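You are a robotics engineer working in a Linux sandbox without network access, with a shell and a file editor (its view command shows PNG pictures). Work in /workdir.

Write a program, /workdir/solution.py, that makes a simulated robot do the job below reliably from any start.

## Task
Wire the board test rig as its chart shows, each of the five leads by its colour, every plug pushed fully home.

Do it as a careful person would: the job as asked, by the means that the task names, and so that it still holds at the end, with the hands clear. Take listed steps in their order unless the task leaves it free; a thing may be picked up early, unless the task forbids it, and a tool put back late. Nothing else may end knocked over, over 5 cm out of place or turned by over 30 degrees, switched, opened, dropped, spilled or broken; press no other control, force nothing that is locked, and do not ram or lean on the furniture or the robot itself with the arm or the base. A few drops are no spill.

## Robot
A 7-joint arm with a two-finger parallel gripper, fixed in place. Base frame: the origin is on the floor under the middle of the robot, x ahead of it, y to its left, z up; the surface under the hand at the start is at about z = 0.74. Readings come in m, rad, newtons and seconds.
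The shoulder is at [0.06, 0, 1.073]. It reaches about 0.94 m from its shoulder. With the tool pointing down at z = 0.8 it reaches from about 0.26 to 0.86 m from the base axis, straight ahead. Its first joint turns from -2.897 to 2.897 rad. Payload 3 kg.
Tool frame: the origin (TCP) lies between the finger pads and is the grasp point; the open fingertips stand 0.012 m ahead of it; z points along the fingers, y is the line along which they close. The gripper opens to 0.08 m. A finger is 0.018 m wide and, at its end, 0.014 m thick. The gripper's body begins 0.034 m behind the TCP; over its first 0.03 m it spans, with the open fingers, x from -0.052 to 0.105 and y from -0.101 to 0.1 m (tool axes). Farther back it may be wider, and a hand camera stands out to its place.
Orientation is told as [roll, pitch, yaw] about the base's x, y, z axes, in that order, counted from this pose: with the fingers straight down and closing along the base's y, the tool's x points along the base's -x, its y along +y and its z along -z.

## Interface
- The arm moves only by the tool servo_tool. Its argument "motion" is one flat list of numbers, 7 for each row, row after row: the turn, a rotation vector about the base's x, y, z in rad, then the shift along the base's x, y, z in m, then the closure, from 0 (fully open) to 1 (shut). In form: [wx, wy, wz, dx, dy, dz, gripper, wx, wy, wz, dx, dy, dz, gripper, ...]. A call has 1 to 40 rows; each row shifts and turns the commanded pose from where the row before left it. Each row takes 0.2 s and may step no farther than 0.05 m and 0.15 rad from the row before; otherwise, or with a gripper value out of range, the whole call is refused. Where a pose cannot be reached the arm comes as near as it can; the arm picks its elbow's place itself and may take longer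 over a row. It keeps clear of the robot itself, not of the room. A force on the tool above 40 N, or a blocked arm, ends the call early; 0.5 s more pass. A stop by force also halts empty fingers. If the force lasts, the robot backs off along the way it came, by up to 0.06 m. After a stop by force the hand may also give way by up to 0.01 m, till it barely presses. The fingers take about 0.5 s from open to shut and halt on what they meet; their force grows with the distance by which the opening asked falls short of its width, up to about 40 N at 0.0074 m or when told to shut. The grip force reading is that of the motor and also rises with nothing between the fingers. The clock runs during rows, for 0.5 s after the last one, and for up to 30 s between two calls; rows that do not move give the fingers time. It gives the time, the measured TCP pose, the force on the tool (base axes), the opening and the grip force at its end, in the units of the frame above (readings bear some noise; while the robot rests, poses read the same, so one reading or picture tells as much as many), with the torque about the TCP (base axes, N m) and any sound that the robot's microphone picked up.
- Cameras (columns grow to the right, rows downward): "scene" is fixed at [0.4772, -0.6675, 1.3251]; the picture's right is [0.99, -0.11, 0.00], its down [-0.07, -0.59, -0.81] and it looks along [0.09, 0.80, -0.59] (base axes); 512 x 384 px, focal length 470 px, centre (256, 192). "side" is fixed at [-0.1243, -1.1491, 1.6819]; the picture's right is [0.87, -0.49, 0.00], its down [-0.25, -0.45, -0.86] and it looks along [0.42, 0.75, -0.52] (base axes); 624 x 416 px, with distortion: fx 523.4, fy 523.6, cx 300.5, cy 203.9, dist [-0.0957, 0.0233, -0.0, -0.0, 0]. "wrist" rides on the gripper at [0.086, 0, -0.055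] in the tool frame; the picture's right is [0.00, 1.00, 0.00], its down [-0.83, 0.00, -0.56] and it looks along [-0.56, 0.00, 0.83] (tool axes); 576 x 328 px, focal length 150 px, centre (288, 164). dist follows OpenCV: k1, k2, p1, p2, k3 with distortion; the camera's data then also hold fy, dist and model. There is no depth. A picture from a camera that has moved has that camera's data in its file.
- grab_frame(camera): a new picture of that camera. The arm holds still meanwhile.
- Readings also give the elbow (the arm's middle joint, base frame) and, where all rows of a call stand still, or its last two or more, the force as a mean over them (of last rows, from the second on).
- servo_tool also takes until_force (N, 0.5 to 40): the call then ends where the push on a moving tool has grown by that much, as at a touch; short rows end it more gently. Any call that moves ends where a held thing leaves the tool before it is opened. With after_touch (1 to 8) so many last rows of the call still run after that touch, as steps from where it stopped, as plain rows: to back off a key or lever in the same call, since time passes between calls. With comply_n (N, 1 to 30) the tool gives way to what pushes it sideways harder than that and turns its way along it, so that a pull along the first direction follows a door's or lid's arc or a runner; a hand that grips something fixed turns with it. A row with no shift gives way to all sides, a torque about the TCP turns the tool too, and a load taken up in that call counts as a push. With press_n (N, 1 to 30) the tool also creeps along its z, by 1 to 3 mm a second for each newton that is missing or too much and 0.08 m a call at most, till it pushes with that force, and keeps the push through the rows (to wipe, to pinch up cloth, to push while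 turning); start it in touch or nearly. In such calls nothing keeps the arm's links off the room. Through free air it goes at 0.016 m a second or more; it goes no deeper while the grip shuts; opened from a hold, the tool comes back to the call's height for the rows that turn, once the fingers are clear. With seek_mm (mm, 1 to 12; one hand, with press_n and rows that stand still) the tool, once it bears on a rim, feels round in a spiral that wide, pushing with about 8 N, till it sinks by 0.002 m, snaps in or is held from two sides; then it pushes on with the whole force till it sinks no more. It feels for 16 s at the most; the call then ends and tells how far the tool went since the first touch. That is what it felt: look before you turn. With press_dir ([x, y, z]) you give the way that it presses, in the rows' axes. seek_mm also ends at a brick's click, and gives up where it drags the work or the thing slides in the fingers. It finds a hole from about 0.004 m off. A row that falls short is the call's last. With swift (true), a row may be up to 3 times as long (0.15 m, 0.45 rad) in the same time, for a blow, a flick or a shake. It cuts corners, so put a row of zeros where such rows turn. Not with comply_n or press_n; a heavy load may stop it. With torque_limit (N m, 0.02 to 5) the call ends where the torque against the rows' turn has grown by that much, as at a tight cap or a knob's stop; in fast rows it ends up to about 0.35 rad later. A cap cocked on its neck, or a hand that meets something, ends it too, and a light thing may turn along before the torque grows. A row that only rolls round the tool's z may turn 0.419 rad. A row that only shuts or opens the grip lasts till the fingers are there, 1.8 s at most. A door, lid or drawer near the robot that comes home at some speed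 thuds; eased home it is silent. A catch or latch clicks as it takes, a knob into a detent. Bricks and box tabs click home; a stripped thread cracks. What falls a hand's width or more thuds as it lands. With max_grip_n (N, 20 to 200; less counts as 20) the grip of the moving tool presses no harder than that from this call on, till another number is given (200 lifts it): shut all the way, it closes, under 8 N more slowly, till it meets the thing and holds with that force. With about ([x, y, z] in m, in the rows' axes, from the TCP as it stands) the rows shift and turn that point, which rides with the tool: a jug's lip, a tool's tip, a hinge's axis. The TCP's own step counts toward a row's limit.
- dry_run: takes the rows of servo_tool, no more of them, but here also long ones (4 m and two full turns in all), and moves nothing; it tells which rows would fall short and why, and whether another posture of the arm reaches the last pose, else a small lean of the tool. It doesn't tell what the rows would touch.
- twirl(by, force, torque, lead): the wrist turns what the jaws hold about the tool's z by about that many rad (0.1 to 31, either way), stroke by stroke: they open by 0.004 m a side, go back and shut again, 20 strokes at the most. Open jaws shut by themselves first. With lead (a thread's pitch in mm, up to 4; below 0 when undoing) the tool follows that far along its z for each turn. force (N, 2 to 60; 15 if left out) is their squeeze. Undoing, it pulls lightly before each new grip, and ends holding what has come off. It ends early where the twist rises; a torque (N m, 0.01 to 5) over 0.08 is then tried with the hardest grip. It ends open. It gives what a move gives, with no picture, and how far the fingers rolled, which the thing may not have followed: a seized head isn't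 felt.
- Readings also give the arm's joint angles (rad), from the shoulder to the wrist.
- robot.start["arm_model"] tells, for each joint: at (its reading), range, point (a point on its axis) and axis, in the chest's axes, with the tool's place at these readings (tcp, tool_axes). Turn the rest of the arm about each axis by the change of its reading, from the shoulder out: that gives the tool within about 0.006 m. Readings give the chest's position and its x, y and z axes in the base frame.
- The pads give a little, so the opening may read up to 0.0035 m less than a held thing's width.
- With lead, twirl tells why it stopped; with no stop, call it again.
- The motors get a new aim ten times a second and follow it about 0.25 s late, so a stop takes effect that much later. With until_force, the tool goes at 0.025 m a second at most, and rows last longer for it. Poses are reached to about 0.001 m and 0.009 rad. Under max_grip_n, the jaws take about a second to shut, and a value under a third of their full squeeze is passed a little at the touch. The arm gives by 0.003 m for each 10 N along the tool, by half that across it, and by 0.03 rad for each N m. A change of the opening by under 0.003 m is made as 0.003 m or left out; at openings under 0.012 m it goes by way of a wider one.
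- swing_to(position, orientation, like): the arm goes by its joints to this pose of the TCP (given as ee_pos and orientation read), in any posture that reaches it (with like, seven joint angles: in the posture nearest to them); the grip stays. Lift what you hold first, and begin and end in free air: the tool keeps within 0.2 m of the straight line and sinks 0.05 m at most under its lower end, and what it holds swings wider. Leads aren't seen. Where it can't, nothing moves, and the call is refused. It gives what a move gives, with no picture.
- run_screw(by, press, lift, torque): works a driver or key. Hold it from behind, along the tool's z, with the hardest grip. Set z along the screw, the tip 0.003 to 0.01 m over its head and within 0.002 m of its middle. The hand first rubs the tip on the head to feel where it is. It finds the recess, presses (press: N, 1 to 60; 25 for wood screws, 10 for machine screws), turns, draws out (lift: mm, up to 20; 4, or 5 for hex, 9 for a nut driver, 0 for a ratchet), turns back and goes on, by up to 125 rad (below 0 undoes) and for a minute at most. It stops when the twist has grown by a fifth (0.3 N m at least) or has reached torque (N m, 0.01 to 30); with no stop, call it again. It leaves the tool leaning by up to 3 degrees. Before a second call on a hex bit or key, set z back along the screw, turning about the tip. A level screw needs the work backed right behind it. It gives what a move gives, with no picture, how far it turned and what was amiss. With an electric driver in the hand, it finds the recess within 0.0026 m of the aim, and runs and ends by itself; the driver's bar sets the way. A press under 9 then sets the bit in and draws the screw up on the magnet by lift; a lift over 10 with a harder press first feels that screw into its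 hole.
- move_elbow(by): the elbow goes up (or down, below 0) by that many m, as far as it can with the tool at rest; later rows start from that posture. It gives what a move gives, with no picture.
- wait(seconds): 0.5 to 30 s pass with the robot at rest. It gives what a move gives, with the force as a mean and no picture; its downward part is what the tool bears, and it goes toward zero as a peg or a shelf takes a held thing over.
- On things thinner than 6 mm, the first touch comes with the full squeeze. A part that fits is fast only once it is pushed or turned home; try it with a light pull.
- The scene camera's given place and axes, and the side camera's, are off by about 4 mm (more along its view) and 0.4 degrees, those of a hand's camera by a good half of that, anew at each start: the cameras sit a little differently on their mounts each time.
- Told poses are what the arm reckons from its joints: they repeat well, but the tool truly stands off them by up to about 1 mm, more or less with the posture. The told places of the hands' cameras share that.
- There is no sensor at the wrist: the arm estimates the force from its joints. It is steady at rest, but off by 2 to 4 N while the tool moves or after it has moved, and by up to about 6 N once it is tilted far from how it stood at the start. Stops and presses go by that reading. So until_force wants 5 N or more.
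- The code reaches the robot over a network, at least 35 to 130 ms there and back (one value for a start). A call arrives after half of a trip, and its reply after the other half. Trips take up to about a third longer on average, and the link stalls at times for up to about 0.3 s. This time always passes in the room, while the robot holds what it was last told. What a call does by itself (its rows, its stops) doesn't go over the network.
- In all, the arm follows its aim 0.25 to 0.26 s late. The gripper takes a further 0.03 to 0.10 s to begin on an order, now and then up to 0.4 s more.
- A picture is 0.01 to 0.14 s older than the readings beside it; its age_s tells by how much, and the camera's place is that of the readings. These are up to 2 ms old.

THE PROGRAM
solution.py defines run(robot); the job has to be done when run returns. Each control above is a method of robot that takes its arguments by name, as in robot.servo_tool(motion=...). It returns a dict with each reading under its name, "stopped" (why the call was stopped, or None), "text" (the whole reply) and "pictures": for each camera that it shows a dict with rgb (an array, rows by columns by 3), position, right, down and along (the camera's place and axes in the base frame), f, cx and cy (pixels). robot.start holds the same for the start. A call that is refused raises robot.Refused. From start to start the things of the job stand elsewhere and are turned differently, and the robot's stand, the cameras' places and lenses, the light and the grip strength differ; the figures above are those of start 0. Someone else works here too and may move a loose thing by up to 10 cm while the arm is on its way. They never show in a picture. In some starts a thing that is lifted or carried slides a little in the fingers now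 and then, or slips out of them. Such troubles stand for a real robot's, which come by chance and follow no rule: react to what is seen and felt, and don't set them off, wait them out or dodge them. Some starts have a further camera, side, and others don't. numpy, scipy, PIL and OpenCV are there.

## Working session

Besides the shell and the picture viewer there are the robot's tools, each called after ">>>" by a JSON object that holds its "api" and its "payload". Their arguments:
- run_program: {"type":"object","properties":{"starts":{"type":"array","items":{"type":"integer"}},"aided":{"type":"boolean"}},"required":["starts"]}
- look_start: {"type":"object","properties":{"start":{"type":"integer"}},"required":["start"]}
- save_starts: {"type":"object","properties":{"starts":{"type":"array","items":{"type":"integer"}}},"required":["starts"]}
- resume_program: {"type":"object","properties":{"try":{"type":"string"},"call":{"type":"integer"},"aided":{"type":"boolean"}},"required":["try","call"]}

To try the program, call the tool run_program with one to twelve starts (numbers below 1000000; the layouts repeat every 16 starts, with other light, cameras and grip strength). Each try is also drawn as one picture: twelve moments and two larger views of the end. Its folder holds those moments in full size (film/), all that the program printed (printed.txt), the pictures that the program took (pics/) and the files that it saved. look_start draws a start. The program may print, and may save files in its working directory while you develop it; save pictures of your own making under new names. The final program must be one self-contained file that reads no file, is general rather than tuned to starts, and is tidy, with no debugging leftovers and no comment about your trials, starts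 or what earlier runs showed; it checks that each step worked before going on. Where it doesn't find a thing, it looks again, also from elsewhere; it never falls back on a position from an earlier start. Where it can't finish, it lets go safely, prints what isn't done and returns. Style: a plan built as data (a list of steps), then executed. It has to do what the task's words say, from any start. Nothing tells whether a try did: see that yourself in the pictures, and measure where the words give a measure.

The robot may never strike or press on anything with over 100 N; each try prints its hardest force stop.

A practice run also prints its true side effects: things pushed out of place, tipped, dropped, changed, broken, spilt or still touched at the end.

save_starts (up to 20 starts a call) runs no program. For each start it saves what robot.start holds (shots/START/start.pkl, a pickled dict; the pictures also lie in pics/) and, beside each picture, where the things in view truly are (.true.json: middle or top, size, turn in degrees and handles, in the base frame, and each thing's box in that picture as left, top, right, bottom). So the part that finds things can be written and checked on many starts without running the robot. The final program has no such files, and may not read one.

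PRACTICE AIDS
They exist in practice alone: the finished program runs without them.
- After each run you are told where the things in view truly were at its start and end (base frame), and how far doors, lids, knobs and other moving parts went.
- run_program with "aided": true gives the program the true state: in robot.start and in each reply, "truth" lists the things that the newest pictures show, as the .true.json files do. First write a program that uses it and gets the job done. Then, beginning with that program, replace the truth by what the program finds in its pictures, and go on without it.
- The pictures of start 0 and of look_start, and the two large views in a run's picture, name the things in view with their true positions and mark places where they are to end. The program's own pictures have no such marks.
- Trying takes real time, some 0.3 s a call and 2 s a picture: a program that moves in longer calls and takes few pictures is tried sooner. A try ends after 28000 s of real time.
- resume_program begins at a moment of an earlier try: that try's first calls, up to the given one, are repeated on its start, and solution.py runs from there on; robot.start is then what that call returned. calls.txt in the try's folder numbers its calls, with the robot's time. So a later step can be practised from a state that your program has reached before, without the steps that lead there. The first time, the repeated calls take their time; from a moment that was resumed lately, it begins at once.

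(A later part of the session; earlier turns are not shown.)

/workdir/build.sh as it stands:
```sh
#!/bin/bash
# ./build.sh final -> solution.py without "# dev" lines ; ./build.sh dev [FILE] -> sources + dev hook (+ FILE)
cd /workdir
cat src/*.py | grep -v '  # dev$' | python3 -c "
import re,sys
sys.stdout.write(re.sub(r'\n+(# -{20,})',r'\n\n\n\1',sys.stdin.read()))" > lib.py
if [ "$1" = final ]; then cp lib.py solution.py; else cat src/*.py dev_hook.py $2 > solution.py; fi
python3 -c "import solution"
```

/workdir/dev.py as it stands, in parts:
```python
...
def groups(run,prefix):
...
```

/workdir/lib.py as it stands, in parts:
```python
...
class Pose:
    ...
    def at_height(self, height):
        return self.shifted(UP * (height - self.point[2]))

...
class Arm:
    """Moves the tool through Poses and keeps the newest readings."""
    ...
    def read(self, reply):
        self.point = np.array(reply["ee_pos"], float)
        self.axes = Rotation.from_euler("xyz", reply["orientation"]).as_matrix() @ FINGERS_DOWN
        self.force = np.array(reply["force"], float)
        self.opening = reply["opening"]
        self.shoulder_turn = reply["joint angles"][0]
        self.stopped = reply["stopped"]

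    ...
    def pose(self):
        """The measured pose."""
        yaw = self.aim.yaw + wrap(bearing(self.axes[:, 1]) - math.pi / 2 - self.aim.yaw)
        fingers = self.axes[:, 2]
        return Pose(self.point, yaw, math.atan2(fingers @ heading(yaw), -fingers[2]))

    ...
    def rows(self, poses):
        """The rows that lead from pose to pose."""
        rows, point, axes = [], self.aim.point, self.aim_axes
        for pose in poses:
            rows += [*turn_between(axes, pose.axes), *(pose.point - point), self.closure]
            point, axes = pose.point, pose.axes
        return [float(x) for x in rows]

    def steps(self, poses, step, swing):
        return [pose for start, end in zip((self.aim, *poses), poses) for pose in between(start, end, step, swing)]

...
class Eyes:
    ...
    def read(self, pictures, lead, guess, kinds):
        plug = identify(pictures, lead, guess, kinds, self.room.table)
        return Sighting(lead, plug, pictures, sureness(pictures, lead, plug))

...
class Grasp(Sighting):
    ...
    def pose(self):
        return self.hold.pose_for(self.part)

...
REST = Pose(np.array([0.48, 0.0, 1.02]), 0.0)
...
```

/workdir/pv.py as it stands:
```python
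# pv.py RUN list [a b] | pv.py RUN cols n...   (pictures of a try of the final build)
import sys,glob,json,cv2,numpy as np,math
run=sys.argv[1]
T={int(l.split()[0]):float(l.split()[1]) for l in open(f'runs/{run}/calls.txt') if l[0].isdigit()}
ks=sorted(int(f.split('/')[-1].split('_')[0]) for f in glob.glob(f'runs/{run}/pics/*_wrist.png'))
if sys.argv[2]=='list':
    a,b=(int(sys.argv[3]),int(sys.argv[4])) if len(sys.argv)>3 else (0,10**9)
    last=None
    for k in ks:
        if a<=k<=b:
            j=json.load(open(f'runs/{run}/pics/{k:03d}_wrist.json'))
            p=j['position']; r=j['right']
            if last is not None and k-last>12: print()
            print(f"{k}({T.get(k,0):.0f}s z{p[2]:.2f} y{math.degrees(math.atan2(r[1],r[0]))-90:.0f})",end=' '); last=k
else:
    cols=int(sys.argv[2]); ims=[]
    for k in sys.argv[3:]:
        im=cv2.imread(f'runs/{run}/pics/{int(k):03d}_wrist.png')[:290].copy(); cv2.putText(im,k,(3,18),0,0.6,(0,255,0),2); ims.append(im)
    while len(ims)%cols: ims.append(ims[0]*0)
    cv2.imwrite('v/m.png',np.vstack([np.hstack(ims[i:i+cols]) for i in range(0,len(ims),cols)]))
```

```bash
cd /workdir && cp -r src src_030 && cp solution.py solution_030.py && ./build.sh dev && cat rep.sh && python3 pv.py 030_start106 list 500 1250
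```

```text
#!/bin/bash
# rep.sh RUNNUMBER : summary of each start
cd /workdir
for d in runs/$1_start*; do r=$(basename $d); echo "== $r $(grep -c 'aside \[' $d/printed.txt) asides; $(grep -h 'END' $d/printed.txt) $(grep -h 'Not done\|All ten' $d/printed.txt)"; python3 t_seat.py $r | sed 's/#[0-9]* [a-z]* [a-z]* //g'; grep "Trouble\|stop\]\|short\]\|Error" $d/printed.txt | cut -c1-160; grep "look " $d/printed.txt | awk '$4<0.5||$6>1.6'; done
542(658s z1.00 y45) 546(662s z1.00 y45) 550(667s z1.00 y45) 554(670s z1.00 y45) 558(674s z0.93 y0) 562(680s z1.00 y45) 567(688s z0.93 y90) 572(693s z0.81 y32) 
594(716s z1.00 y45) 598(720s z1.00 y45) 602(724s z1.00 y45) 606(729s z1.00 y45) 610(732s z0.93 y-0) 614(737s z0.95 y45) 618(741s z0.93 y90) 623(751s z1.02 y-0) 630(758s z1.03 y45) 634(764s z1.02 y89) 638(768s z0.99 y85) 642(772s z0.99 y85) 646(779s z0.99 y14) 650(783s z0.99 y14) 654(787s z0.99 y75) 658(790s z0.99 y75) 663(800s z0.99 y14) 667(815s z0.99 y14) 671(820s z0.93 y-0) 675(824s z0.95 y45) 679(827s z0.93 y90) 683(835s z0.92 y-0) 687(839s z0.94 y44) 691(843s z0.92 y89) 696(848s z1.04 y-0) 700(854s z1.06 y44) 704(858s z1.04 y89) 709(862s z0.89 y-174) 718(876s z1.00 y45) 723(880s z1.00 y45) 727(884s z1.00 y45) 731(887s z1.00 y45) 735(890s z0.92 y-0) 739(893s z0.95 y45) 743(896s z0.92 y90) 749(901s z0.88 y2) 
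949(1102s z1.00 y45) 953(1106s z1.00 y45) 957(1110s z1.00 y45) 961(1112s z1.00 y45) 965(1118s z0.92 y-0) 969(1121s z0.95 y45) 973(1127s z0.92 y90) 979(1141s z0.90 y40) 989(1152s z1.00 y45) 993(1156s z1.00 y45) 997(1163s z1.00 y45) 1001(1167s z1.00 y45) 1005(1171s z0.92 y0) 1009(1173s z0.95 y45) 1013(1179s z0.92 y90) 1018(1189s z0.85 y41) 
1038(1211s z1.00 y45) 1042(1215s z1.00 y45) 1046(1219s z1.00 y45) 1050(1225s z1.00 y45) 1054(1228s z0.92 y-0) 1058(1231s z0.94 y45) 1062(1236s z0.92 y90) 1068(1248s z0.90 y31) 1077(1256s z1.00 y45) 1082(1261s z1.00 y45) 1086(1266s z1.00 y45) 1090(1269s z1.00 y45) 1094(1273s z0.92 y-0) 1098(1276s z0.94 y45) 1102(1283s z0.92 y90) 1108(1290s z0.85 y-209) 
1143(1330s z1.00 y45) 1147(1336s z1.00 y45) 1151(1340s z1.00 y45) 1155(1343s z1.00 y45) 1159(1347s z0.92 y-0) 1163(1356s z0.94 y45) 1167(1360s z0.92 y90) 1173(1365s z0.85 y-245) 
1207(1407s z1.00 y45) 1211(1410s z1.00 y45) 1215(1416s z1.00 y45) 1219(1419s z1.00 y45) 1223(1423s z0.92 y-0) 1227(1426s z0.94 y45) 1231(1434s z0.92 y90) 1237(1439s z0.85 y-215) 
```

>>> {"api": "run_program", "payload": {"starts": [106], "aided": true}}

```text
start 106: the program ran to its end; ended at 1481 s after 1283 calls; force stops 0; side effects: none; picture: runs/031_start106/film.png
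truly, at the start (base frame, m): red test lead middle [0.248, 0.453, 0.743]; red banana plug middle [0.317, 0.38, 0.746], turned -125.0 degrees; red banana plug middle [0.341, 0.415, 0.746], turned -125.0 degrees; yellow test lead middle [0.469, 0.328, 0.744]; yellow banana plug middle [0.412, 0.418, 0.746], turned 5.0 degrees; yellow banana plug middle [0.454, 0.422, 0.746], turned 5.0 degrees; black test lead middle [0.278, 0.632, 0.742]; black banana plug middle [0.386, 0.525, 0.746], turned -127.0 degrees; black banana plug middle [0.411, 0.558, 0.746], turned -127.0 degrees; white usb lead middle [0.568, 0.225, 0.742]; white wide usb plug middle [0.478, 0.262, 0.744], turned 55.0 degrees; white small usb plug middle [0.503, 0.296, 0.744], turned 55.0 degrees; blue usb lead middle [0.622, 0.324, 0.742]; blue wide usb plug middle [0.525, 0.355, 0.744], turned 61.0 degrees; blue small usb plug middle [0.546, 0.391, 0.744], turned 61.0 degrees
truly, at the end (base frame, m): red test lead middle [0.342, 0.62, 0.776]; red banana plug middle [0.399, 0.638, 0.787], turned 136.0 degrees; red banana plug middle [0.341, 0.697, 0.766], turned -45.0 degrees; yellow test lead middle [0.457, 0.619, 0.835]; yellow banana plug middle [0.419, 0.617, 0.787], turned 90.0 degrees; yellow banana plug middle [0.504, 0.544, 0.779], turned 135.0 degrees; black test lead middle [0.371, 0.586, 0.78]; black banana plug middle [0.287, 0.751, 0.766], turned -45.0 degrees; black banana plug middle [0.531, 0.517, 0.779], turned 136.0 degrees; white usb lead middle [0.624, 0.275, 0.747]; white wide usb plug middle [0.712, 0.309, 0.754], turned -45.0 degrees; white small usb plug middle [0.657, 0.364, 0.753], turned -45.0 degrees; blue usb lead middle [0.539, 0.359, 0.746]; blue wide usb plug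 middle [0.626, 0.395, 0.753], turned -45.0 degrees; blue small usb plug middle [0.548, 0.46, 0.753], turned -44.0 degrees
                                                                                                                                                                                                                                                                                                                                                                                                                                                                                                                                                                                                                                                                                                                                                                                                                                                                                                                                                                                                                                                                                                                                                                                                                                                                                                                                                                                                                                                                                                                                                                                                                                                                                                                                                                                                                                                                                                                                                                                                                                                                                                                                                                                                                                                                                                                                                                     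                                                                                                                                                                                                                             .
```

```bash
cd /workdir && grep -n "" runs/031_start106/printed.txt | sed -n '/connect yellow/,/connect blue/p' | cut -c1-220; python3 pv.py 030_start106 3 1167 1173 1227 1237 743 749
```

```text
41:connect yellow 1 0 479.8
42:    find 0.95 banana [-131, -139, 6] y50 d0 r0 #73 true-est [1.4, 0.6, 0.5] yaw -0 dip 0
43:    find 0.95 banana [-99, -166, 6] y51 d0 r0 #73 true-est [1.5, 0.5, 0.5] yaw -1 dip 0
44:      try True 0 0
45:    hover 0.93 banana [-99, -166, 6] y51 d0 r0 #74 true-est [1.5, 0.5, 0.5] yaw -1 dip 0
46:    touch 0.2
47:    grip 0.0115 30.7
48:    in hand 0.0115 BAT+ sw -0 banana [26, -111, 71] y180 d90 r0 #75 true-est [0.3, -0.6, -0.2] yaw -0 dip 89
49:    push 14.6:1 12.2:3 10.4:6 7.1:6 6.2:10 5.1:12 0.2:9 0.1:16 0.1:20 0.0:22 | side [-0.3 -0.2] [2. 4.]
50:    push 0.0:6 -0.1:13 -0.1:16 -0.2:22 -0.2:26 | side [-0.4  0.1] [2. 5.]
51:    find 0.91 banana [-20, -153, 14] y167 d30 r-16 #82 true-est [1.3, -1.0, 1.1] yaw 20 dip 28
52:    shift grasp banana 0.0 skew 0.0 cov 0.0 1 20 [ 9.734   0.     14.1894]
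53:    hover 0.89 banana [-20, -153, 14] y167 d30 r-16 #83 true-est [1.3, -1.0, 1.1] yaw 20 dip 28
54:    grip 0.0154 31.0
55:    aside [-210.  -90.    6.] 0
56:    find 0.96 banana [-131, -101, 13] y142 d28 r-21 #90 true-est [0.6, -1.2, 0.5] yaw 20 dip 25
57:      try True 0 0
58:    hover 0.97 banana [-131, -101, 13] y142 d28 r-21 #91 true-est [0.6, -1.2, 0.5] yaw 20 dip 25
59:    grip 0.0154 31.4
60:    in hand 0.0154 COM sw 45 banana [17, 1, 80] y-135 d90 r0 #92 true-est [-0.3, 0.2, 0.5] yaw 38 dip 83
61:    push 13.1:-1 12.7:3 12.7:9 12.5:14 | side [-0.4 -0. ] [1. 2.]
62:    push 12.9:0 12.4:3 12.4:9 12.5:14 | side [-0.7 -0.4] [ 1. -1.]
63:    push 14.3:1 12.4:4 12.3:8 12.2:14 | side [-0.9 -0. ] [-1. -1.]
64:    push 14.5:-1 12.1:1 12.1:6 12.0:11 | side [-0.4 -0.3] [-0. -2.]
65:    push 14.9:0 12.0:3 11.8:8 11.6:13 | side [-0.4 -0.1] [-1.  1.]
66:    push 13.9:-1 11.8:0 11.7:6 11.4:11 10.9:15 10.5:19 10.1:20 9.7:22 | side [-2.7 -1.9] [-4. -3.]
67:    push 14.9:0 11.5:2 10.0:5 9.7:9 8.6:14 8.1:18 5.7:15 5.6:19 5.6:23 | side [-2.  -1.9] [-2. -3.]
68:Trouble in step ('connect', 'yellow', 1, 0): the plug is not in its socket
69:connect yellow 1 0 768.4
70:    find 0.89 banana [9, -7, 44] y155 d-1 r3 #99 true-est [1.1, -0.9, -1.8] yaw 1 dip 0
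71:    shift grasp cable 0.073 skew -0.8 cov 0.0 81 180 [-8.   0.   7.1]
72:    grip 0.0024 31.3
73:    aside [-150.  -30.    2.] 60
74:    find 0.96 banana [-111, -52, 9] y173 d13 r3 #106 true-est [0.9, -0.7, 0.5] yaw -88 dip 11
75:      try True 0 0
76:    hover 0.97 banana [-111, -52, 9] y173 d13 r3 #107 true-est [0.9, -0.7, 0.5] yaw -88 dip 11
77:    grip 0.0112 30.5
78:    in hand 0.0112 COM sw 45 banana [17, 1, 80] y-135 d90 r0 #108 true-est [0.5, -0.1, -0.1] yaw -91 dip 85
79:    push 14.6:1 12.4:3 10.1:5 8.8:7 6.4:8 6.4:14 6.1:19 5.4:21 5.3:22 | side [-0.4 -1.1] [-3.  3.]
80:    push 5.4:4 4.5:9 3.5:12 -1.0:10 -1.0:16 -1.1:22 -1.1:25 -1.1:27 | side [-0.3  0.1] [-5.  6.]
81:    push -0.0:6 -0.1:12 -0.2:17 -0.2:23 -0.2:25 -0.2:27 | side [-0.3  0.3] [-5.  6.]
82:connect blue 0 1 922.9
```

View /workdir/v/m.png

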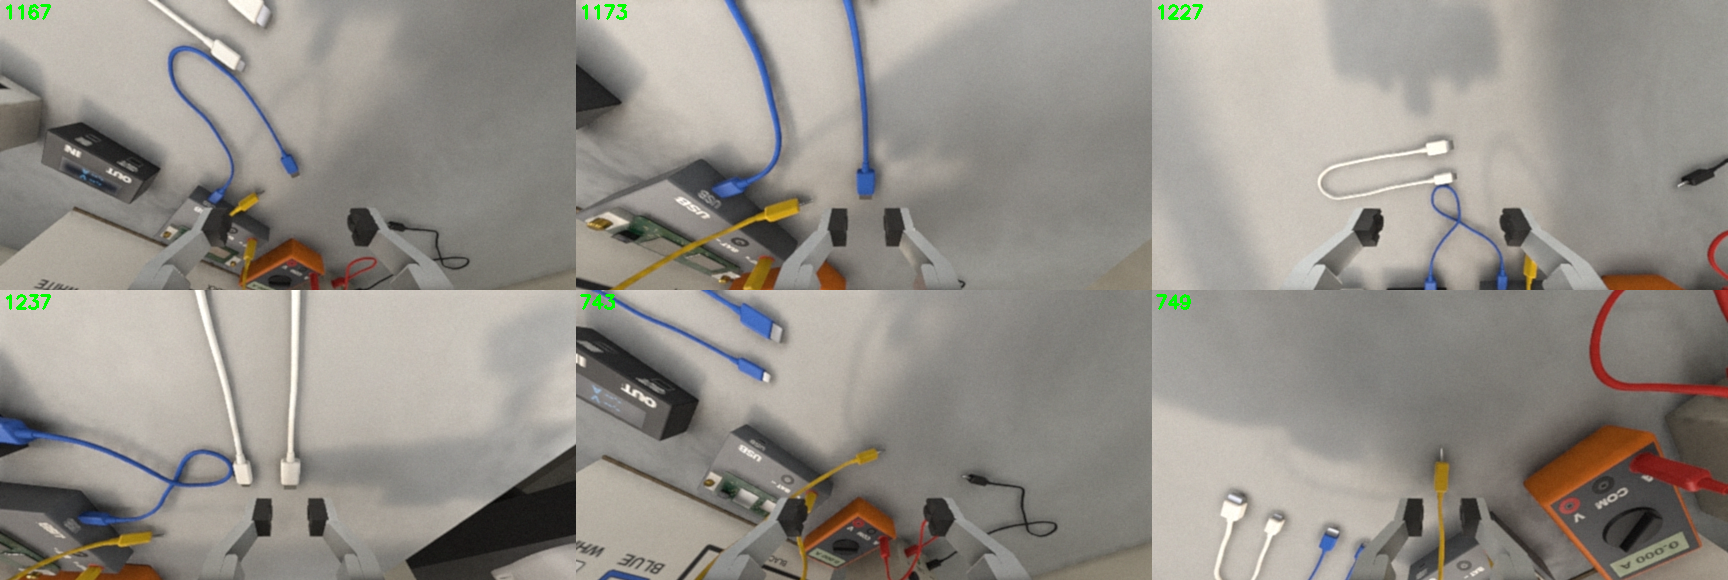

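```bash
cd /workdir && python3 pv.py 030_start106 list 1340 2000; echo; python3 pv.py 030_start106 3 1596 1600 1605 1919 1924 1928 2>&1 | tail -1; ls runs/030_start106/pics | grep png | tail -22 | tr '\n' ' '; ls runs/030_start106/film
```

```text
1346(1559s z0.91 y15) 1350(1568s z0.91 y75) 1354(1572s z0.91 y15) 1358(1576s z0.91 y75) 1362(1582s z0.91 y15) 1366(1584s z0.91 y75) 1370(1590s z0.86 y15) 1374(1592s z0.86 y75) 1378(1616s z0.88 y15) 1382(1619s z0.87 y75) 1386(1622s z0.95 y15) 1390(1625s z0.95 y75) 1394(1629s z1.00 y45) 1399(1633s z1.00 y45) 1403(1638s z1.00 y45) 1407(1643s z1.00 y45) 1411(1648s z0.92 y0) 1415(1653s z0.94 y45) 1419(1658s z0.92 y90) 1425(1666s z0.90 y-196) 
1469(1720s z0.91 y15) 1473(1728s z0.91 y75) 1477(1731s z0.91 y15) 1481(1735s z0.91 y75) 1485(1740s z0.91 y15) 1489(1743s z0.91 y75) 1493(1746s z0.86 y15) 1497(1751s z0.86 y75) 1501(1764s z0.88 y15) 1505(1769s z0.87 y75) 1509(1773s z0.95 y15) 1513(1777s z0.95 y75) 1520(1784s z1.00 y45) 1524(1791s z1.00 y45) 1529(1795s z1.00 y45) 1533(1799s z1.00 y45) 1537(1805s z0.92 y0) 1541(1808s z0.94 y45) 1545(1811s z0.92 y90) 1550(1817s z0.85 y64) 
1572(1848s z1.00 y45) 1576(1851s z1.00 y45) 1580(1854s z1.00 y45) 1584(1858s z1.00 y45) 1588(1861s z0.92 y-0) 1592(1864s z0.94 y45) 1596(1867s z0.92 y90) 1602(1871s z0.90 y29) 
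1797(2072s z1.00 y45) 1801(2075s z1.00 y45) 1806(2080s z1.00 y45) 1810(2083s z1.00 y45) 1814(2087s z0.92 y-0) 1818(2091s z0.95 y45) 1822(2095s z0.92 y90) 1828(2103s z0.90 y-186) 
1894(2185s z0.91 y15) 1898(2191s z0.91 y75) 1903(2196s z0.91 y15) 1907(2201s z0.91 y75) 1911(2205s z0.91 y15) 1915(2210s z0.91 y75) 1919(2214s z0.86 y15) 1923(2223s z0.86 y75) 1927(0s z0.87 y15) 1931(0s z0.87 y75) 1935(0s z0.95 y15) 1939(0s z0.95 y75) 1943(0s z0.91 y15) 1947(0s z0.91 y75) 1951(0s z0.91 y15) 1955(0s z0.91 y75) 1959(0s z0.91 y15) 1963(0s z0.91 y75) 1967(0s z0.86 y15) 1971(0s z0.86 y75) 1975(0s z0.87 y15) 1979(0s z0.87 y75) 1983(0s z0.95 y15) 1987(0s z0.95 y75) 
TypeError: 'NoneType' object is not subscriptable
700_wrist.png 704_wrist.png 709_wrist.png 718_wrist.png 723_wrist.png 727_wrist.png 731_wrist.png 735_wrist.png 739_wrist.png 743_wrist.png 749_wrist.png 949_wrist.png 953_wrist.png 957_wrist.png 961_wrist.png 965_wrist.png 969_wrist.png 973_wrist.png 979_wrist.png 989_wrist.png 993_wrist.png 997_wrist.png 00_0s.png
01_60s.png
02_118s.png
03_202s.png
04_325s.png
05_501s.png
06_823s.png
07_1017s.png
08_1260s.png
09_1549s.png
10_1903s.png
11_2224s.png
```

```bash
cd /workdir && python3 pv.py 030_start106 3 1596 1602 1822 1828 1927 1931 1975 1979 1923
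```

```text
(no output)
```

View /workdir/v/m.png

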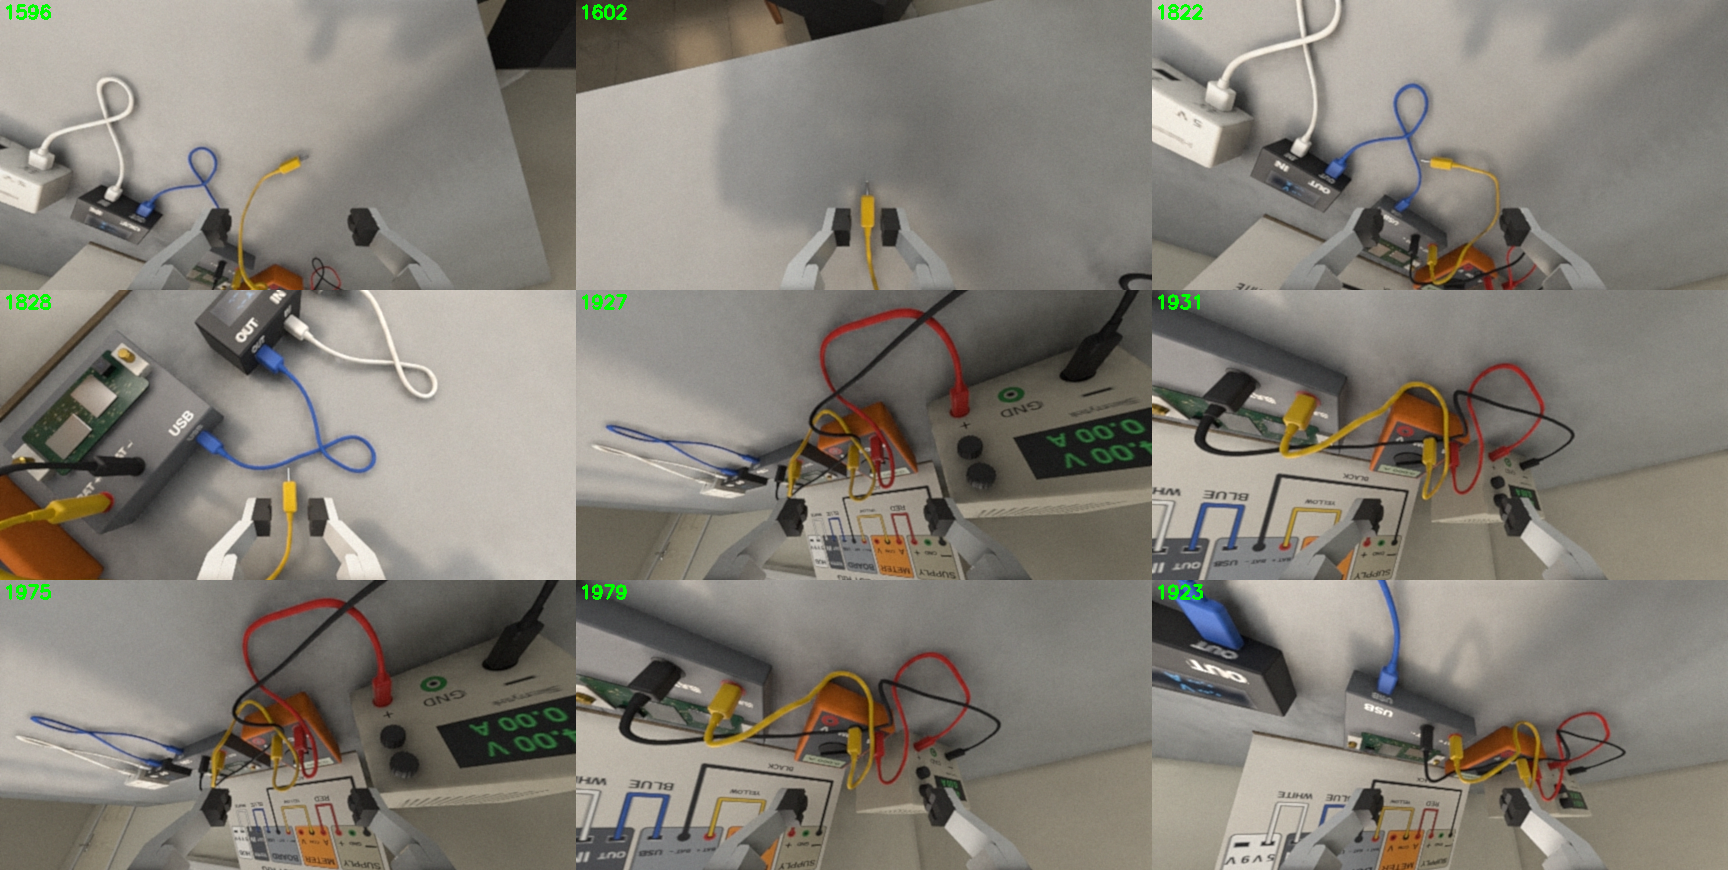

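```bash
cd /workdir && python3 -c "
import cv2,numpy as np
a=cv2.imread('runs/030_start106/pics/1975_wrist.png')[90:220,210:350]; b=cv2.imread('runs/030_start106/pics/1979_wrist.png')[80:210,200:340]
c=cv2.imread('runs/030_start106/pics/1927_wrist.png')[90:220,210:350]
cv2.imwrite('v/m.png',cv2.resize(np.hstack([a,b,c]),None,fx=4,fy=4,interpolation=cv2.INTER_CUBIC))"; sed -n '/^184[0-9]/,/^189[0-9]/p' runs/030_start106/calls.txt | head -3; tail -3 runs/030_start106/calls.txt
```

```text
1840 2117.4 s grab_frame
1841 2117.7 s dry_run
1842 2121.4 s servo_tool
1922 2215.0 s dry_run
1923 2222.6 s servo_tool
1924 2223.9 s swing_to
```

View /workdir/v/m.png

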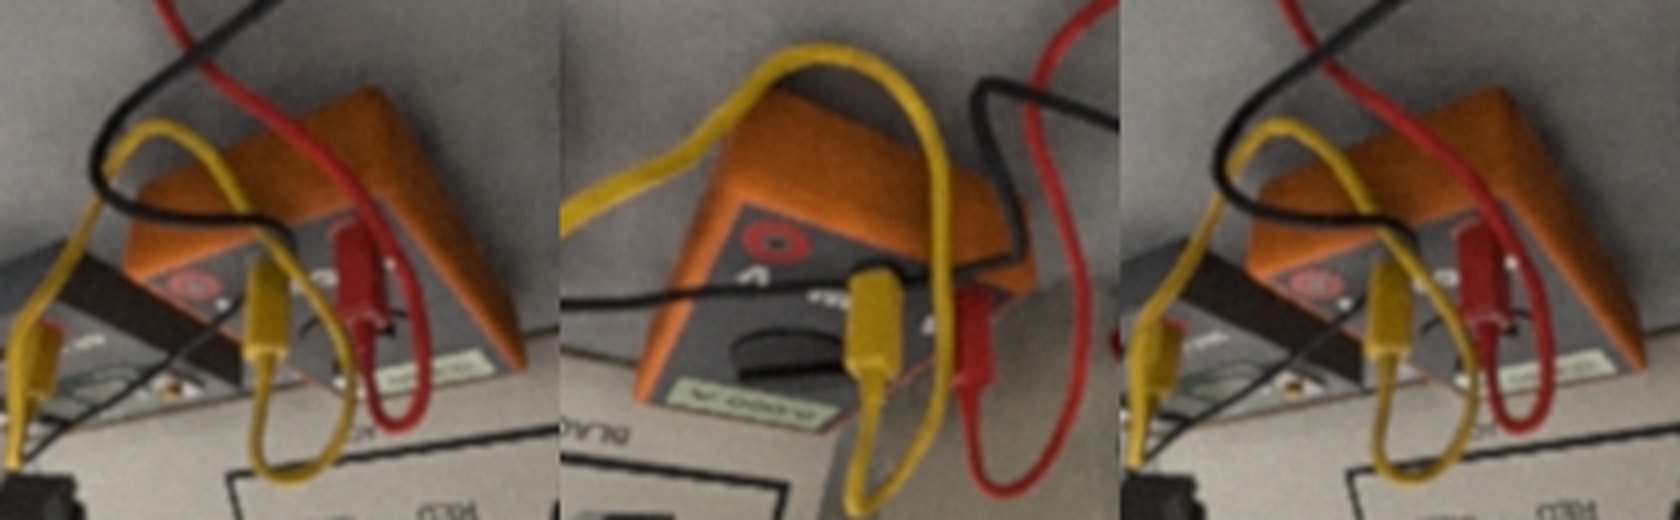

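```bash
cd /workdir && cat lay.py | head -30; python3 - <<'E'
import glob,re,collections
# final 'short' of each completed insertion, on-edge statistics
fin=[];edge=[]
for f in sorted(glob.glob('runs/0[23]*/printed.txt')):
    L=open(f).read().split('\n')
    for i,l in enumerate(L):
        if 'in hand' in l:
            j=i+1
            while j<len(L) and L[j].startswith('    push'): j+=1
            P=L[i+1:j]
            if not P: continue
            last=P[-1].split('|')[0].split()[-1].split(':')
            tr=j<len(L) and L[j].startswith('Trouble')
            w=l.split()
            if not tr: fin.append((float(last[0]),f.split('/')[1],w[3]))
            if 'banana' in l and float(w[2])>0.0125: edge.append((f.split('/')[1],w[2],w[3],len(P),l.split('dip')[-1],L[j][-30:] if tr else ''))
import numpy as np
a=np.array([x[0] for x in fin]); print(len(a),np.percentile(a,[0,1,5,50,95,99,100])); print(sorted(fin)[-8:])
for e in edge: print(e)
E
```

```text
from tools import *
import json
ims=[]
for s in range(16):
    st=L(f'shots/{s}/start.pkl'); P=st['pictures']['scene']
    T=json.load(open(f'shots/{s}/pics/000_scene.true.json'))
    T=T['things'] if isinstance(T,dict) and 'things' in T else T
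    pl=[t for t in T if 'plug' in t['name']]
    c=np.mean([t['centre'] for t in pl],0); a=np.pi/4 if np.arctan2(c[1],c[0])>0.4 else 0
    u=np.array([np.sin(a),-np.cos(a),0]); v=-np.array([np.cos(a),np.sin(a),0])
    c[2]=0.744
    im=ortho(P,c,u,v,(-0.42,0.42),(-0.22,0.2),0.0018)[...,::-1].copy()
    cv2.putText(im,str(s),(3,18),0,0.6,(0,255,0),2); ims.append(im)
mont(ims,3,'v/m.png')
338 [-3.1   -1.578 -0.715 -0.2    0.6    1.263 14.6  ]
[(1.1, '023_start29', 'USB'), (1.1, '025_start79', '+'), (1.1, '027_start68', '-'), (1.2, '027_start75', '-'), (1.3, '022_start14', '-'), (1.3, '031_start106', 'OUT'), (1.4, '028_start78', '-'), (14.6, '024_start60', 'BAT+')]
('023_start29', '0.015', 'COM', 6, ' 86', ' the plug is not in its socket')
('024_start57', '0.0151', 'A', 3, ' 87', '')
('025_start73', '0.0144', 'COM', 3, ' 87', '')
('025_start74', '0.015', 'COM', 2, ' 84', '')
('027_start68', '0.0146', 'COM', 5, ' 87', '')
('027_start70', '0.015', 'COM', 2, ' 87', '')
('027_start89', '0.0143', 'COM', 3, ' 88', '')
('031_start106', '0.0154', 'COM', 7, ' 83', ' the plug is not in its socket')
```

```bash
cd /workdir && python3 - <<'E'
import json,numpy as np
for s in range(16):
    T=json.load(open(f'shots/{s}/pics/000_scene.true.json'))
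    T=T['things'] if isinstance(T,dict) and 'things' in T else T
    if s==0: print([t['name'] for t in T])
E
grep -h "^RIG" runs/02[5-8]*/printed.txt | head -3; python3 lay.py
```

```text
['red test lead', 'red banana plug', 'red banana plug', 'yellow test lead', 'yellow banana plug', 'yellow banana plug', 'black test lead', 'black banana plug', 'black banana plug', 'white usb lead', 'white wide usb plug', 'white small usb plug', 'blue usb lead', 'blue wide usb plug', 'blue small usb plug']
RIG [0.6659 0.1903 0.7403] -0.1
RIG [0.666  0.1399 0.7397] -0.0
RIG [0.4071 0.6059 0.7402] 45.0
```

View /workdir/v/m.png

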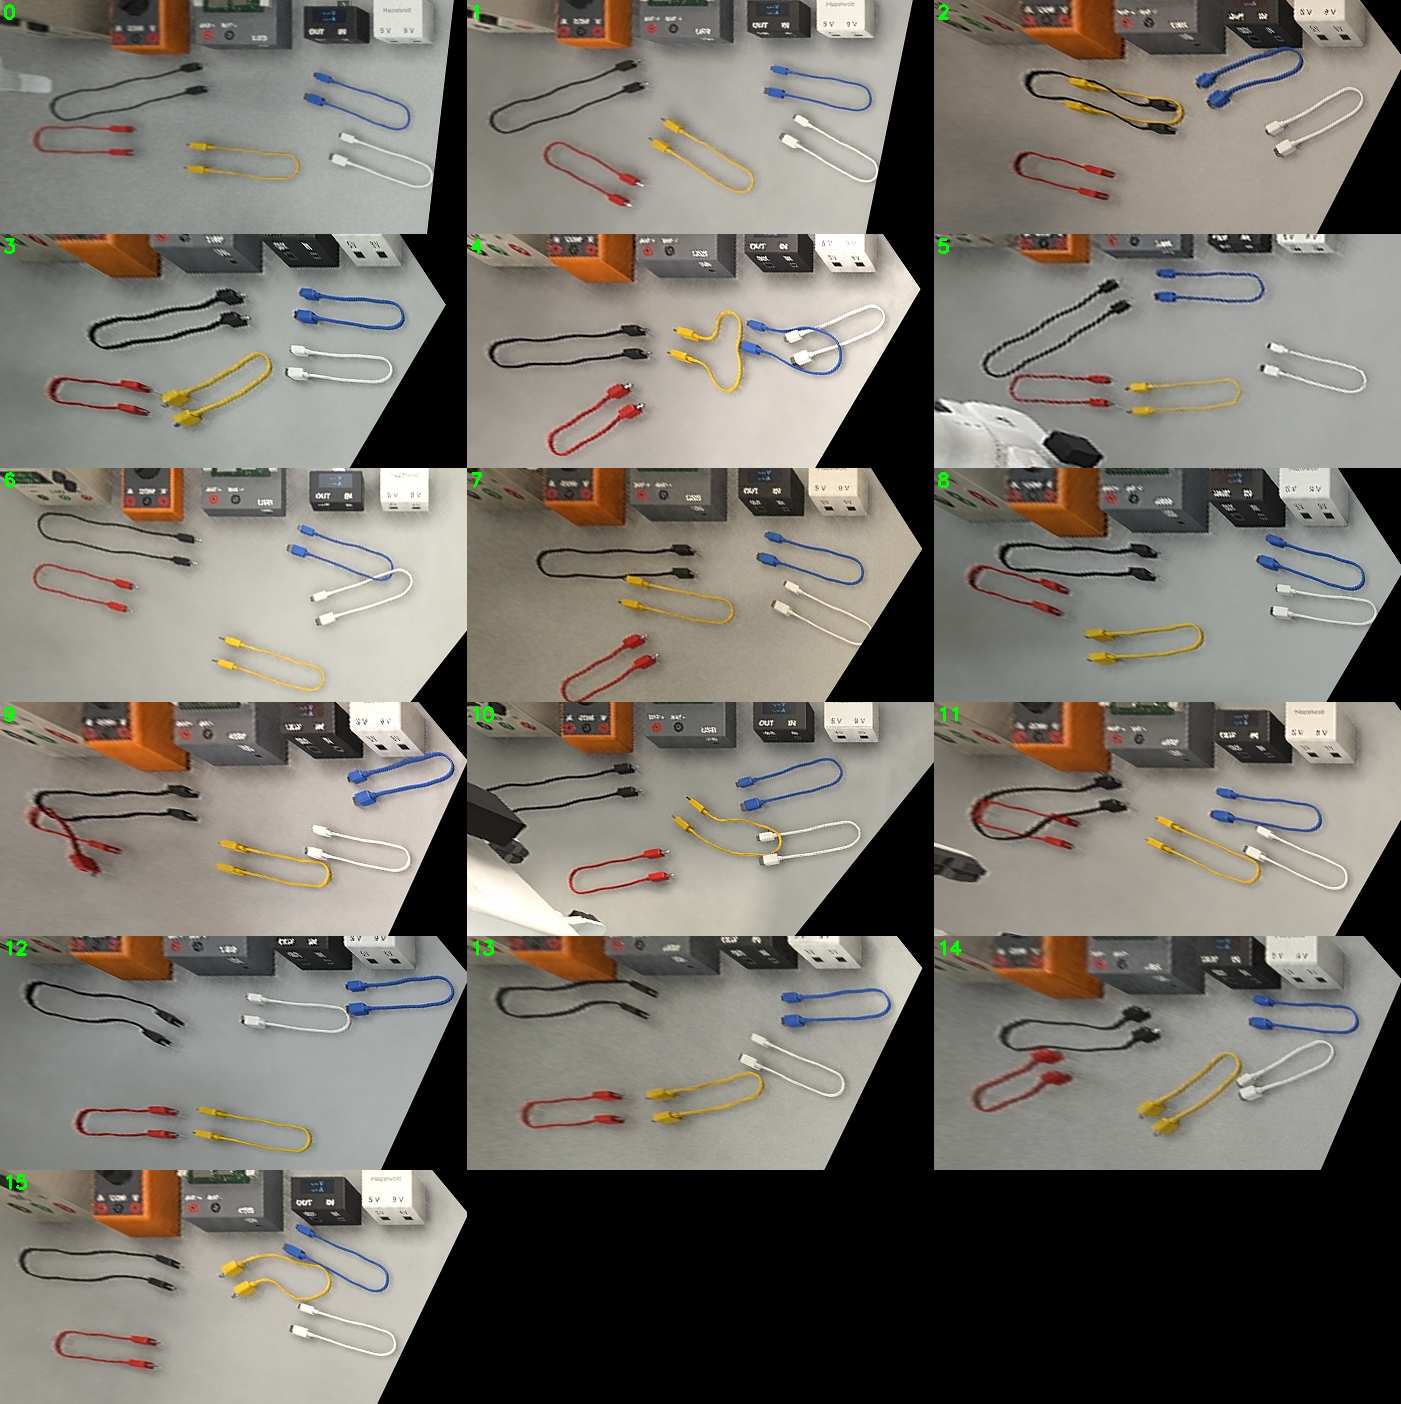

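```bash
cd /workdir && python3 - <<'E'
import glob,re
for f in sorted(glob.glob('runs/0[23]*/printed.txt')):
    r=f.split('/')[1]
    if r<'023': continue
    L=open(f).read().split('\n')
    i=next((k for k,l in enumerate(L) if l.startswith('connect white')),None)
    if i is None: continue
    j=next((k for k in range(i,len(L)) if L[k].startswith('inspect')),len(L))
    S=L[i:j]; F=[re.search(r'(\w+) \[(.*?)\]',l) for l in S[1:3] if 'find' in l]
    order=[l.split()[3] for l in S if 'in hand' in l]
    ib=next(k for k,l in enumerate(L) if l.startswith('connect blue'))
    ob=[l.split()[3] for l in L[ib:i] if 'in hand' in l]
    rolls=[re.search(r'(\w+) \[.*r(-?\d+) #',l).groups() for l in L[ib:j] if l.startswith('    hover')]
    rolls=[x for x in rolls if abs(int(x[1]))>20]
    print(r[4:],'L%d'%(int(r.split('start')[1])%16),[m.group(2).rsplit(',',1)[0] for m in F],'asides',sum('aside' in l for l in S),'tr',sum(l.startswith('Trouble') for l in S),'stop',sum('[stop]' in l for l in S),ob,order,rolls)
E
```

```text
start15 L15 ['-173, -268', '-133, -278'] asides 4 tr 4 stop 0 ['USB', 'OUT'] ['IN', '5V', '+', 'A', 'BAT+', 'BAT-'] []
start23 L7 ['-114, -354', '-152, -337'] asides 2 tr 1 stop 1 ['USB', 'OUT'] ['IN', '5V', '+', 'A', 'BAT+', 'COM', 'BAT-'] []
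start24 L8 ['-101, -378', '-123, -361'] asides 4 tr 2 stop 0 ['OUT', 'USB'] ['IN', '5V', '+', 'A', 'BAT+', 'COM', 'BAT-'] [('banana', '21')]
start29 L13 ['-150, -293', '-111, -308'] asides 3 tr 4 stop 1 ['USB', 'OUT'] ['IN', '5V', '+', 'A', 'BAT+', 'COM', 'BAT-'] []
start35 L3 ['-139, -307', '-181, -304'] asides 2 tr 1 stop 2 ['USB', 'OUT'] ['5V', 'IN', '+', 'A', 'BAT+', 'COM', 'BAT-'] []
start42 L10 ['-151, -283', '-193, -294'] asides 3 tr 0 stop 0 ['USB', 'OUT'] ['5V', 'IN', '+'] []
start48 L0 ['-152, -334', '-192, -321'] asides 3 tr 0 stop 0 ['USB', 'OUT'] ['IN', '5V', '-', 'BAT-'] []
start49 L1 ['-133, -358', '-170, -337'] asides 1 tr 0 stop 0 ['USB', 'OUT'] ['IN', '5V', 'BAT-'] []
start51 L3 ['-138, -305', '-181, -304'] asides 1 tr 0 stop 0 ['USB', 'OUT'] ['5V', 'IN', 'BAT-'] []
start56 L8 ['-103, -376', '-143, -373'] asides 1 tr 0 stop 0 ['OUT', 'USB'] ['IN', '5V', 'BAT-'] []
start63 L15 ['-139, -261', '-218, -390'] asides 2 tr 0 stop 0 ['OUT', 'USB'] ['IN', '5V', 'BAT-'] []
start64 L0 ['-152, -334', '-192, -321'] asides 0 tr 0 stop 0 ['USB', 'OUT'] ['IN', '5V'] []
start73 L9 ['-157, -291', '-116, -298'] asides 1 tr 0 stop 0 ['USB', 'OUT'] ['IN', '5V'] []
start74 L10 ['-152, -286', '-193, -294'] asides 0 tr 0 stop 0 ['USB', 'OUT'] ['5V', 'IN'] []
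start79 L15 ['-133, -277', '-175, -266'] asides 2 tr 0 stop 0 ['OUT', 'USB'] ['IN', '5V'] []
start66 L2 ['-136, -332', '-166, -348'] asides 0 tr 0 stop 0 ['USB', 'OUT'] ['IN', '5V'] []
start68 L4 ['-116, -336', '-112, -336'] asides 1 tr 0 stop 0 ['USB', 'OUT'] ['IN', '5V'] []
start70 L6 ['-142, -265', '-175, -304'] asides 1 tr 0 stop 0 ['USB', 'OUT'] ['IN', '5V'] []
start75 L11 ['-111, -330', '-149, -313'] asides 1 tr 0 stop 0 ['USB', 'OUT'] ['IN', '5V'] []
start89 L9 ['-157, -291', '-115, -298'] asides 2 tr 1 stop 0 ['USB', 'OUT'] ['IN', '5V'] []
start77 L13 ['-111, -307', '-150, -292'] asides 2 tr 0 stop 0 ['USB', 'OUT'] ['IN', '5V'] []
start78 L14 ['-152, -317', '-175, -326'] asides 1 tr 0 stop 0 ['OUT', 'USB'] ['IN', '5V'] []
start86 L6 ['-142, -265', '-175, -305'] asides 2 tr 0 stop 0 ['USB', 'OUT'] ['IN', '5V'] []
start90 L10 ['-150, -286', '-192, -294'] asides 0 tr 0 stop 0 ['USB', 'OUT'] ['5V', 'IN'] []
start91 L11 ['-110, -330', '-149, -313'] asides 0 tr 0 stop 0 ['USB', 'OUT'] ['IN', '5V'] []
start106 L10 ['-151, -287', '-192, -295'] asides 0 tr 0 stop 0 ['USB', 'OUT'] ['5V', 'IN'] []
```

```bash
cd /workdir && sed -n '1985,2020p' runs/030_start108/calls.txt | tr '\n' ';' ; cat > exp.py <<'E'
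def run(robot):
    s=robot.start
    print({k:s[k] for k in ('ee_pos','orientation','joint angles','elbow','opening','force')})
    print([ (j['range']) for j in s['arm_model']['joints']] if 'arm_model' in s else 'no model')
    arm=Arm(robot)
    print('pose',arm.pose, math.degrees(arm.pose.yaw), math.degrees(arm.pose.tilt))
    for y in (arm.aim.yaw,arm.aim.yaw-2*math.pi,arm.aim.yaw+2*math.pi):
        arm.aim=replace(arm.aim,yaw=y)
        for way in ([arm.aim.at_height(1.02)],[arm.aim.at_height(1.02),REST.at_height(1.02)]):
            try: print(round(math.degrees(y)),len(way),robot.dry_run(motion=arm.rows(arm.steps(way,0.4,1.2)))['text'][:700])
            except robot.Refused as e: print('refused',e)
    print('\n.'+' '*2500+'.')
E
./build.sh dev exp.py
```

```text
1985 2460.9 s servo_tool;1986 2461.7 s servo_tool;1987 2462.5 s servo_tool;1988 2463.9 s servo_tool;1989 2464.2 s dry_run;1990 2471.5 s servo_tool;1991 2472.8 s servo_tool;1992 2474.0 s servo_tool;1993 2475.4 s servo_tool;1994 2476.8 s servo_tool;1995 2478.0 s servo_tool;1996 2479.1 s servo_tool;1997 2479.2 s dry_run;1998 2479.4 s dry_run;1999 2479.6 s dry_run;2000 2480.6 s servo_tool;2001 2480.8 s dry_run;2002 2480.9 s dry_run;2003 2481.1 s dry_run;2004 2482.2 s servo_tool;2005 2482.3 s dry_run;2006 2482.5 s dry_run;2007 2482.6 s dry_run;2008 2483.7 s servo_tool;2009 2483.8 s dry_run;2010 2484.0 s dry_run;2011 2484.1 s dry_run;2012 2485.3 s servo_tool;2013 2485.4 s dry_run;2014 2485.6 s dry_run;2015 2485.7 s dry_run;2016 2485.9 s dry_run;2017 2486.0 s dry_run;2018 2486.2 s dry_run;2019 2486.3 s dry_run;2020 2486.4 s dry_run;
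```

>>> {"api": "resume_program", "payload": {"try": "030_start108", "call": 2012}}

```text
start 108: the program crashed; ended at 2485 s after 0 calls; force stops 0; side effects: none; picture: runs/032_start108/film.png
truly, at the start (base frame, m): red test lead middle [0.409, 0.25, 0.743]; red banana plug middle [0.386, 0.152, 0.746], turned 179.0 degrees; red banana plug middle [0.428, 0.151, 0.746], turned 179.0 degrees; yellow test lead middle [0.387, -0.031, 0.743]; yellow banana plug middle [0.385, 0.074, 0.746], turned -10.0 degrees; yellow banana plug middle [0.426, 0.067, 0.746], turned -10.0 degrees; black test lead middle [0.619, 0.289, 0.742]; black banana plug middle [0.557, 0.161, 0.746], turned 145.0 degrees; black banana plug middle [0.591, 0.137, 0.746], turned 145.0 degrees; white usb lead middle [0.599, -0.107, 0.742]; white wide usb plug middle [0.588, -0.01, 0.744], turned -6.0 degrees; white small usb plug middle [0.63, -0.015, 0.744], turned -6.0 degrees; blue usb lead middle [0.643, -0.294, 0.742]; blue wide usb plug middle [0.611, -0.197, 0.744], turned 6.0 degrees; blue small usb plug middle [0.653, -0.193, 0.744], turned 6.0 degrees
truly, at the end (base frame, m): red test lead middle [0.624, 0.251, 0.791]; red banana plug middle [0.683, 0.22, 0.787], turned 91.0 degrees; red banana plug middle [0.684, 0.302, 0.766], turned -90.0 degrees; yellow test lead middle [0.733, 0.136, 0.841]; yellow banana plug middle [0.683, 0.19, 0.787], turned -134.0 degrees; yellow banana plug middle [0.691, 0.078, 0.779], turned 90.0 degrees; black test lead middle [0.562, 0.406, 0.752]; black banana plug middle [0.681, 0.378, 0.765], turned -90.0 degrees; black banana plug middle [0.672, 0.329, 0.753], turned 172.0 degrees; white usb lead middle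 [0.554, -0.217, 0.765]; white wide usb plug middle [0.673, -0.235, 0.754], turned -90.0 degrees; white small usb plug middle [0.465, -0.119, 0.752], turned -121.0 degrees; blue usb lead middle [0.575, -0.1, 0.744]; blue wide usb plug middle [0.601, -0.145, 0.745], turned -124.0 degrees; blue small usb plug middle [0.662, -0.012, 0.753], turned -90.0 degrees
{'ee_pos': [0.4501, -0.1089, 0.8559], 'orientation': [0.0, 0.054, 2.521], 'joint angles': [0.07, 0.408, -0.408, 2.157, -2.876, -0.569, 0.096], 'elbow': [0.2571, -0.0191, 1.3329], 'opening': 0.0257, 'force': [-0.4, -0.6, 0.7]}
Traceback (most recent call last):
  File "solution.py", line 1915, in run
    print([ (j['range']) for j in s['arm_model']['joints']] if 'arm_model' in s else 'no model')
                                  ~~~~~~~~~~~~~~^^^^^^^^^^
KeyError: 'joints'
```

```bash
cd /workdir && python3 - <<'E'
import pickle
s=pickle.load(open('shots/0/start.pkl','rb'))
m=s['arm_model']; print(type(m), m if not isinstance(m,dict) else {k:(v if k!='x' else 0) for k,v in m.items()})
E
sed -i '/arm_model/d' exp.py && ./build.sh dev exp.py
```

```text
<class 'dict'> {'at': [0.01623, -0.05027, 0.01955, 2.3431, 0.00122, 0.84875, 0.03491], 'range': [[-2.86234, 2.86234], [-1.72788, 1.72788], [-2.86234, 2.86234], [0.10472, 3.03687], [-2.86234, 2.86234], [-0.57596, 3.12414], [-3.64774, 2.07694]], 'point': [[0.06, 0.0, 0.0], [0.06, 0.0, 0.0], [0.0441, -0.0003, 0.3156], [0.1265, 0.0027, 0.3197], [0.469, 0.0148, 0.1278], [0.469, 0.0148, 0.1278], [0.5569, 0.0179, 0.0208]], 'axis': [[0.0, 0.0, 1.0], [-0.0162, 0.9999, 0.0], [-0.0502, -0.0008, 0.9987], [-0.0358, 0.9994, -0.001], [0.75, 0.0262, -0.661], [-0.035, 0.9994, -0.0001], [0.0, -0.0001, -1.0]], 'slides': [False, False, False, False, False, False, False], 'tcp': [0.5569, 0.0179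, -0.0792], 'tool_axes': [[-1.0, -0.0002, 0.0], [-0.0002, 1.0, -0.0001], [0.0, -0.0001, -1.0]]}
```

>>> {"api": "resume_program", "payload": {"try": "030_start108", "call": 2012}}

```text
start 108: the program ran to its end; ended at 2486 s after 6 calls; force stops 0; side effects: none; picture: runs/033_start108/film.png
truly, at the start (base frame, m): red test lead middle [0.409, 0.25, 0.743]; red banana plug middle [0.386, 0.152, 0.746], turned 179.0 degrees; red banana plug middle [0.428, 0.151, 0.746], turned 179.0 degrees; yellow test lead middle [0.387, -0.031, 0.743]; yellow banana plug middle [0.385, 0.074, 0.746], turned -10.0 degrees; yellow banana plug middle [0.426, 0.067, 0.746], turned -10.0 degrees; black test lead middle [0.619, 0.289, 0.742]; black banana plug middle [0.557, 0.161, 0.746], turned 145.0 degrees; black banana plug middle [0.591, 0.137, 0.746], turned 145.0 degrees; white usb lead middle [0.599, -0.107, 0.742]; white wide usb plug middle [0.588, -0.01, 0.744], turned -6.0 degrees; white small usb plug middle [0.63, -0.015, 0.744], turned -6.0 degrees; blue usb lead middle [0.643, -0.294, 0.742]; blue wide usb plug middle [0.611, -0.197, 0.744], turned 6.0 degrees; blue small usb plug middle [0.653, -0.193, 0.744], turned 6.0 degrees
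truly, at the end (base frame, m): red test lead middle [0.624, 0.251, 0.791]; red banana plug middle [0.683, 0.22, 0.787], turned 91.0 degrees; red banana plug middle [0.684, 0.302, 0.766], turned -90.0 degrees; yellow test lead middle [0.733, 0.136, 0.841]; yellow banana plug middle [0.683, 0.19, 0.787], turned -134.0 degrees; yellow banana plug middle [0.691, 0.078, 0.779], turned 90.0 degrees; black test lead middle [0.562, 0.406, 0.752]; black banana plug middle [0.681, 0.378, 0.765], turned -90.0 degrees; black banana plug middle [0.672, 0.329, 0.753], turned 172.0 degrees; white usb lead middle [0.554, -0.217, 0.765]; white wide usb plug middle [0.673, -0.235, 0.754], turned -90.0 degrees; white small usb plug middle [0.465, -0.119, 0.752], turned -121.0 degrees; blue usb lead middle [0.575, -0.1, 0.744]; blue wide usb plug middle [0.601, -0.145, 0.745], turned -124.0 degrees; blue small usb plug middle [0.662, -0.012, 0.753], turned -90.0 degrees
                                                                                                                                                                                                                                                                                                                                                                                                                                                                                                                                                                                                                                                                                                                                                                                                                                                                                                                                                                                                                                                                                                                                                                                                                                                                                                                                                                                                                                                                                       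                                                                                                                                                                                                                                                                                                                                                                                                                                                                                                                                                                                                                                                                                                                                                                                                                                                                                                                                                                                                                                                                                                           .
```

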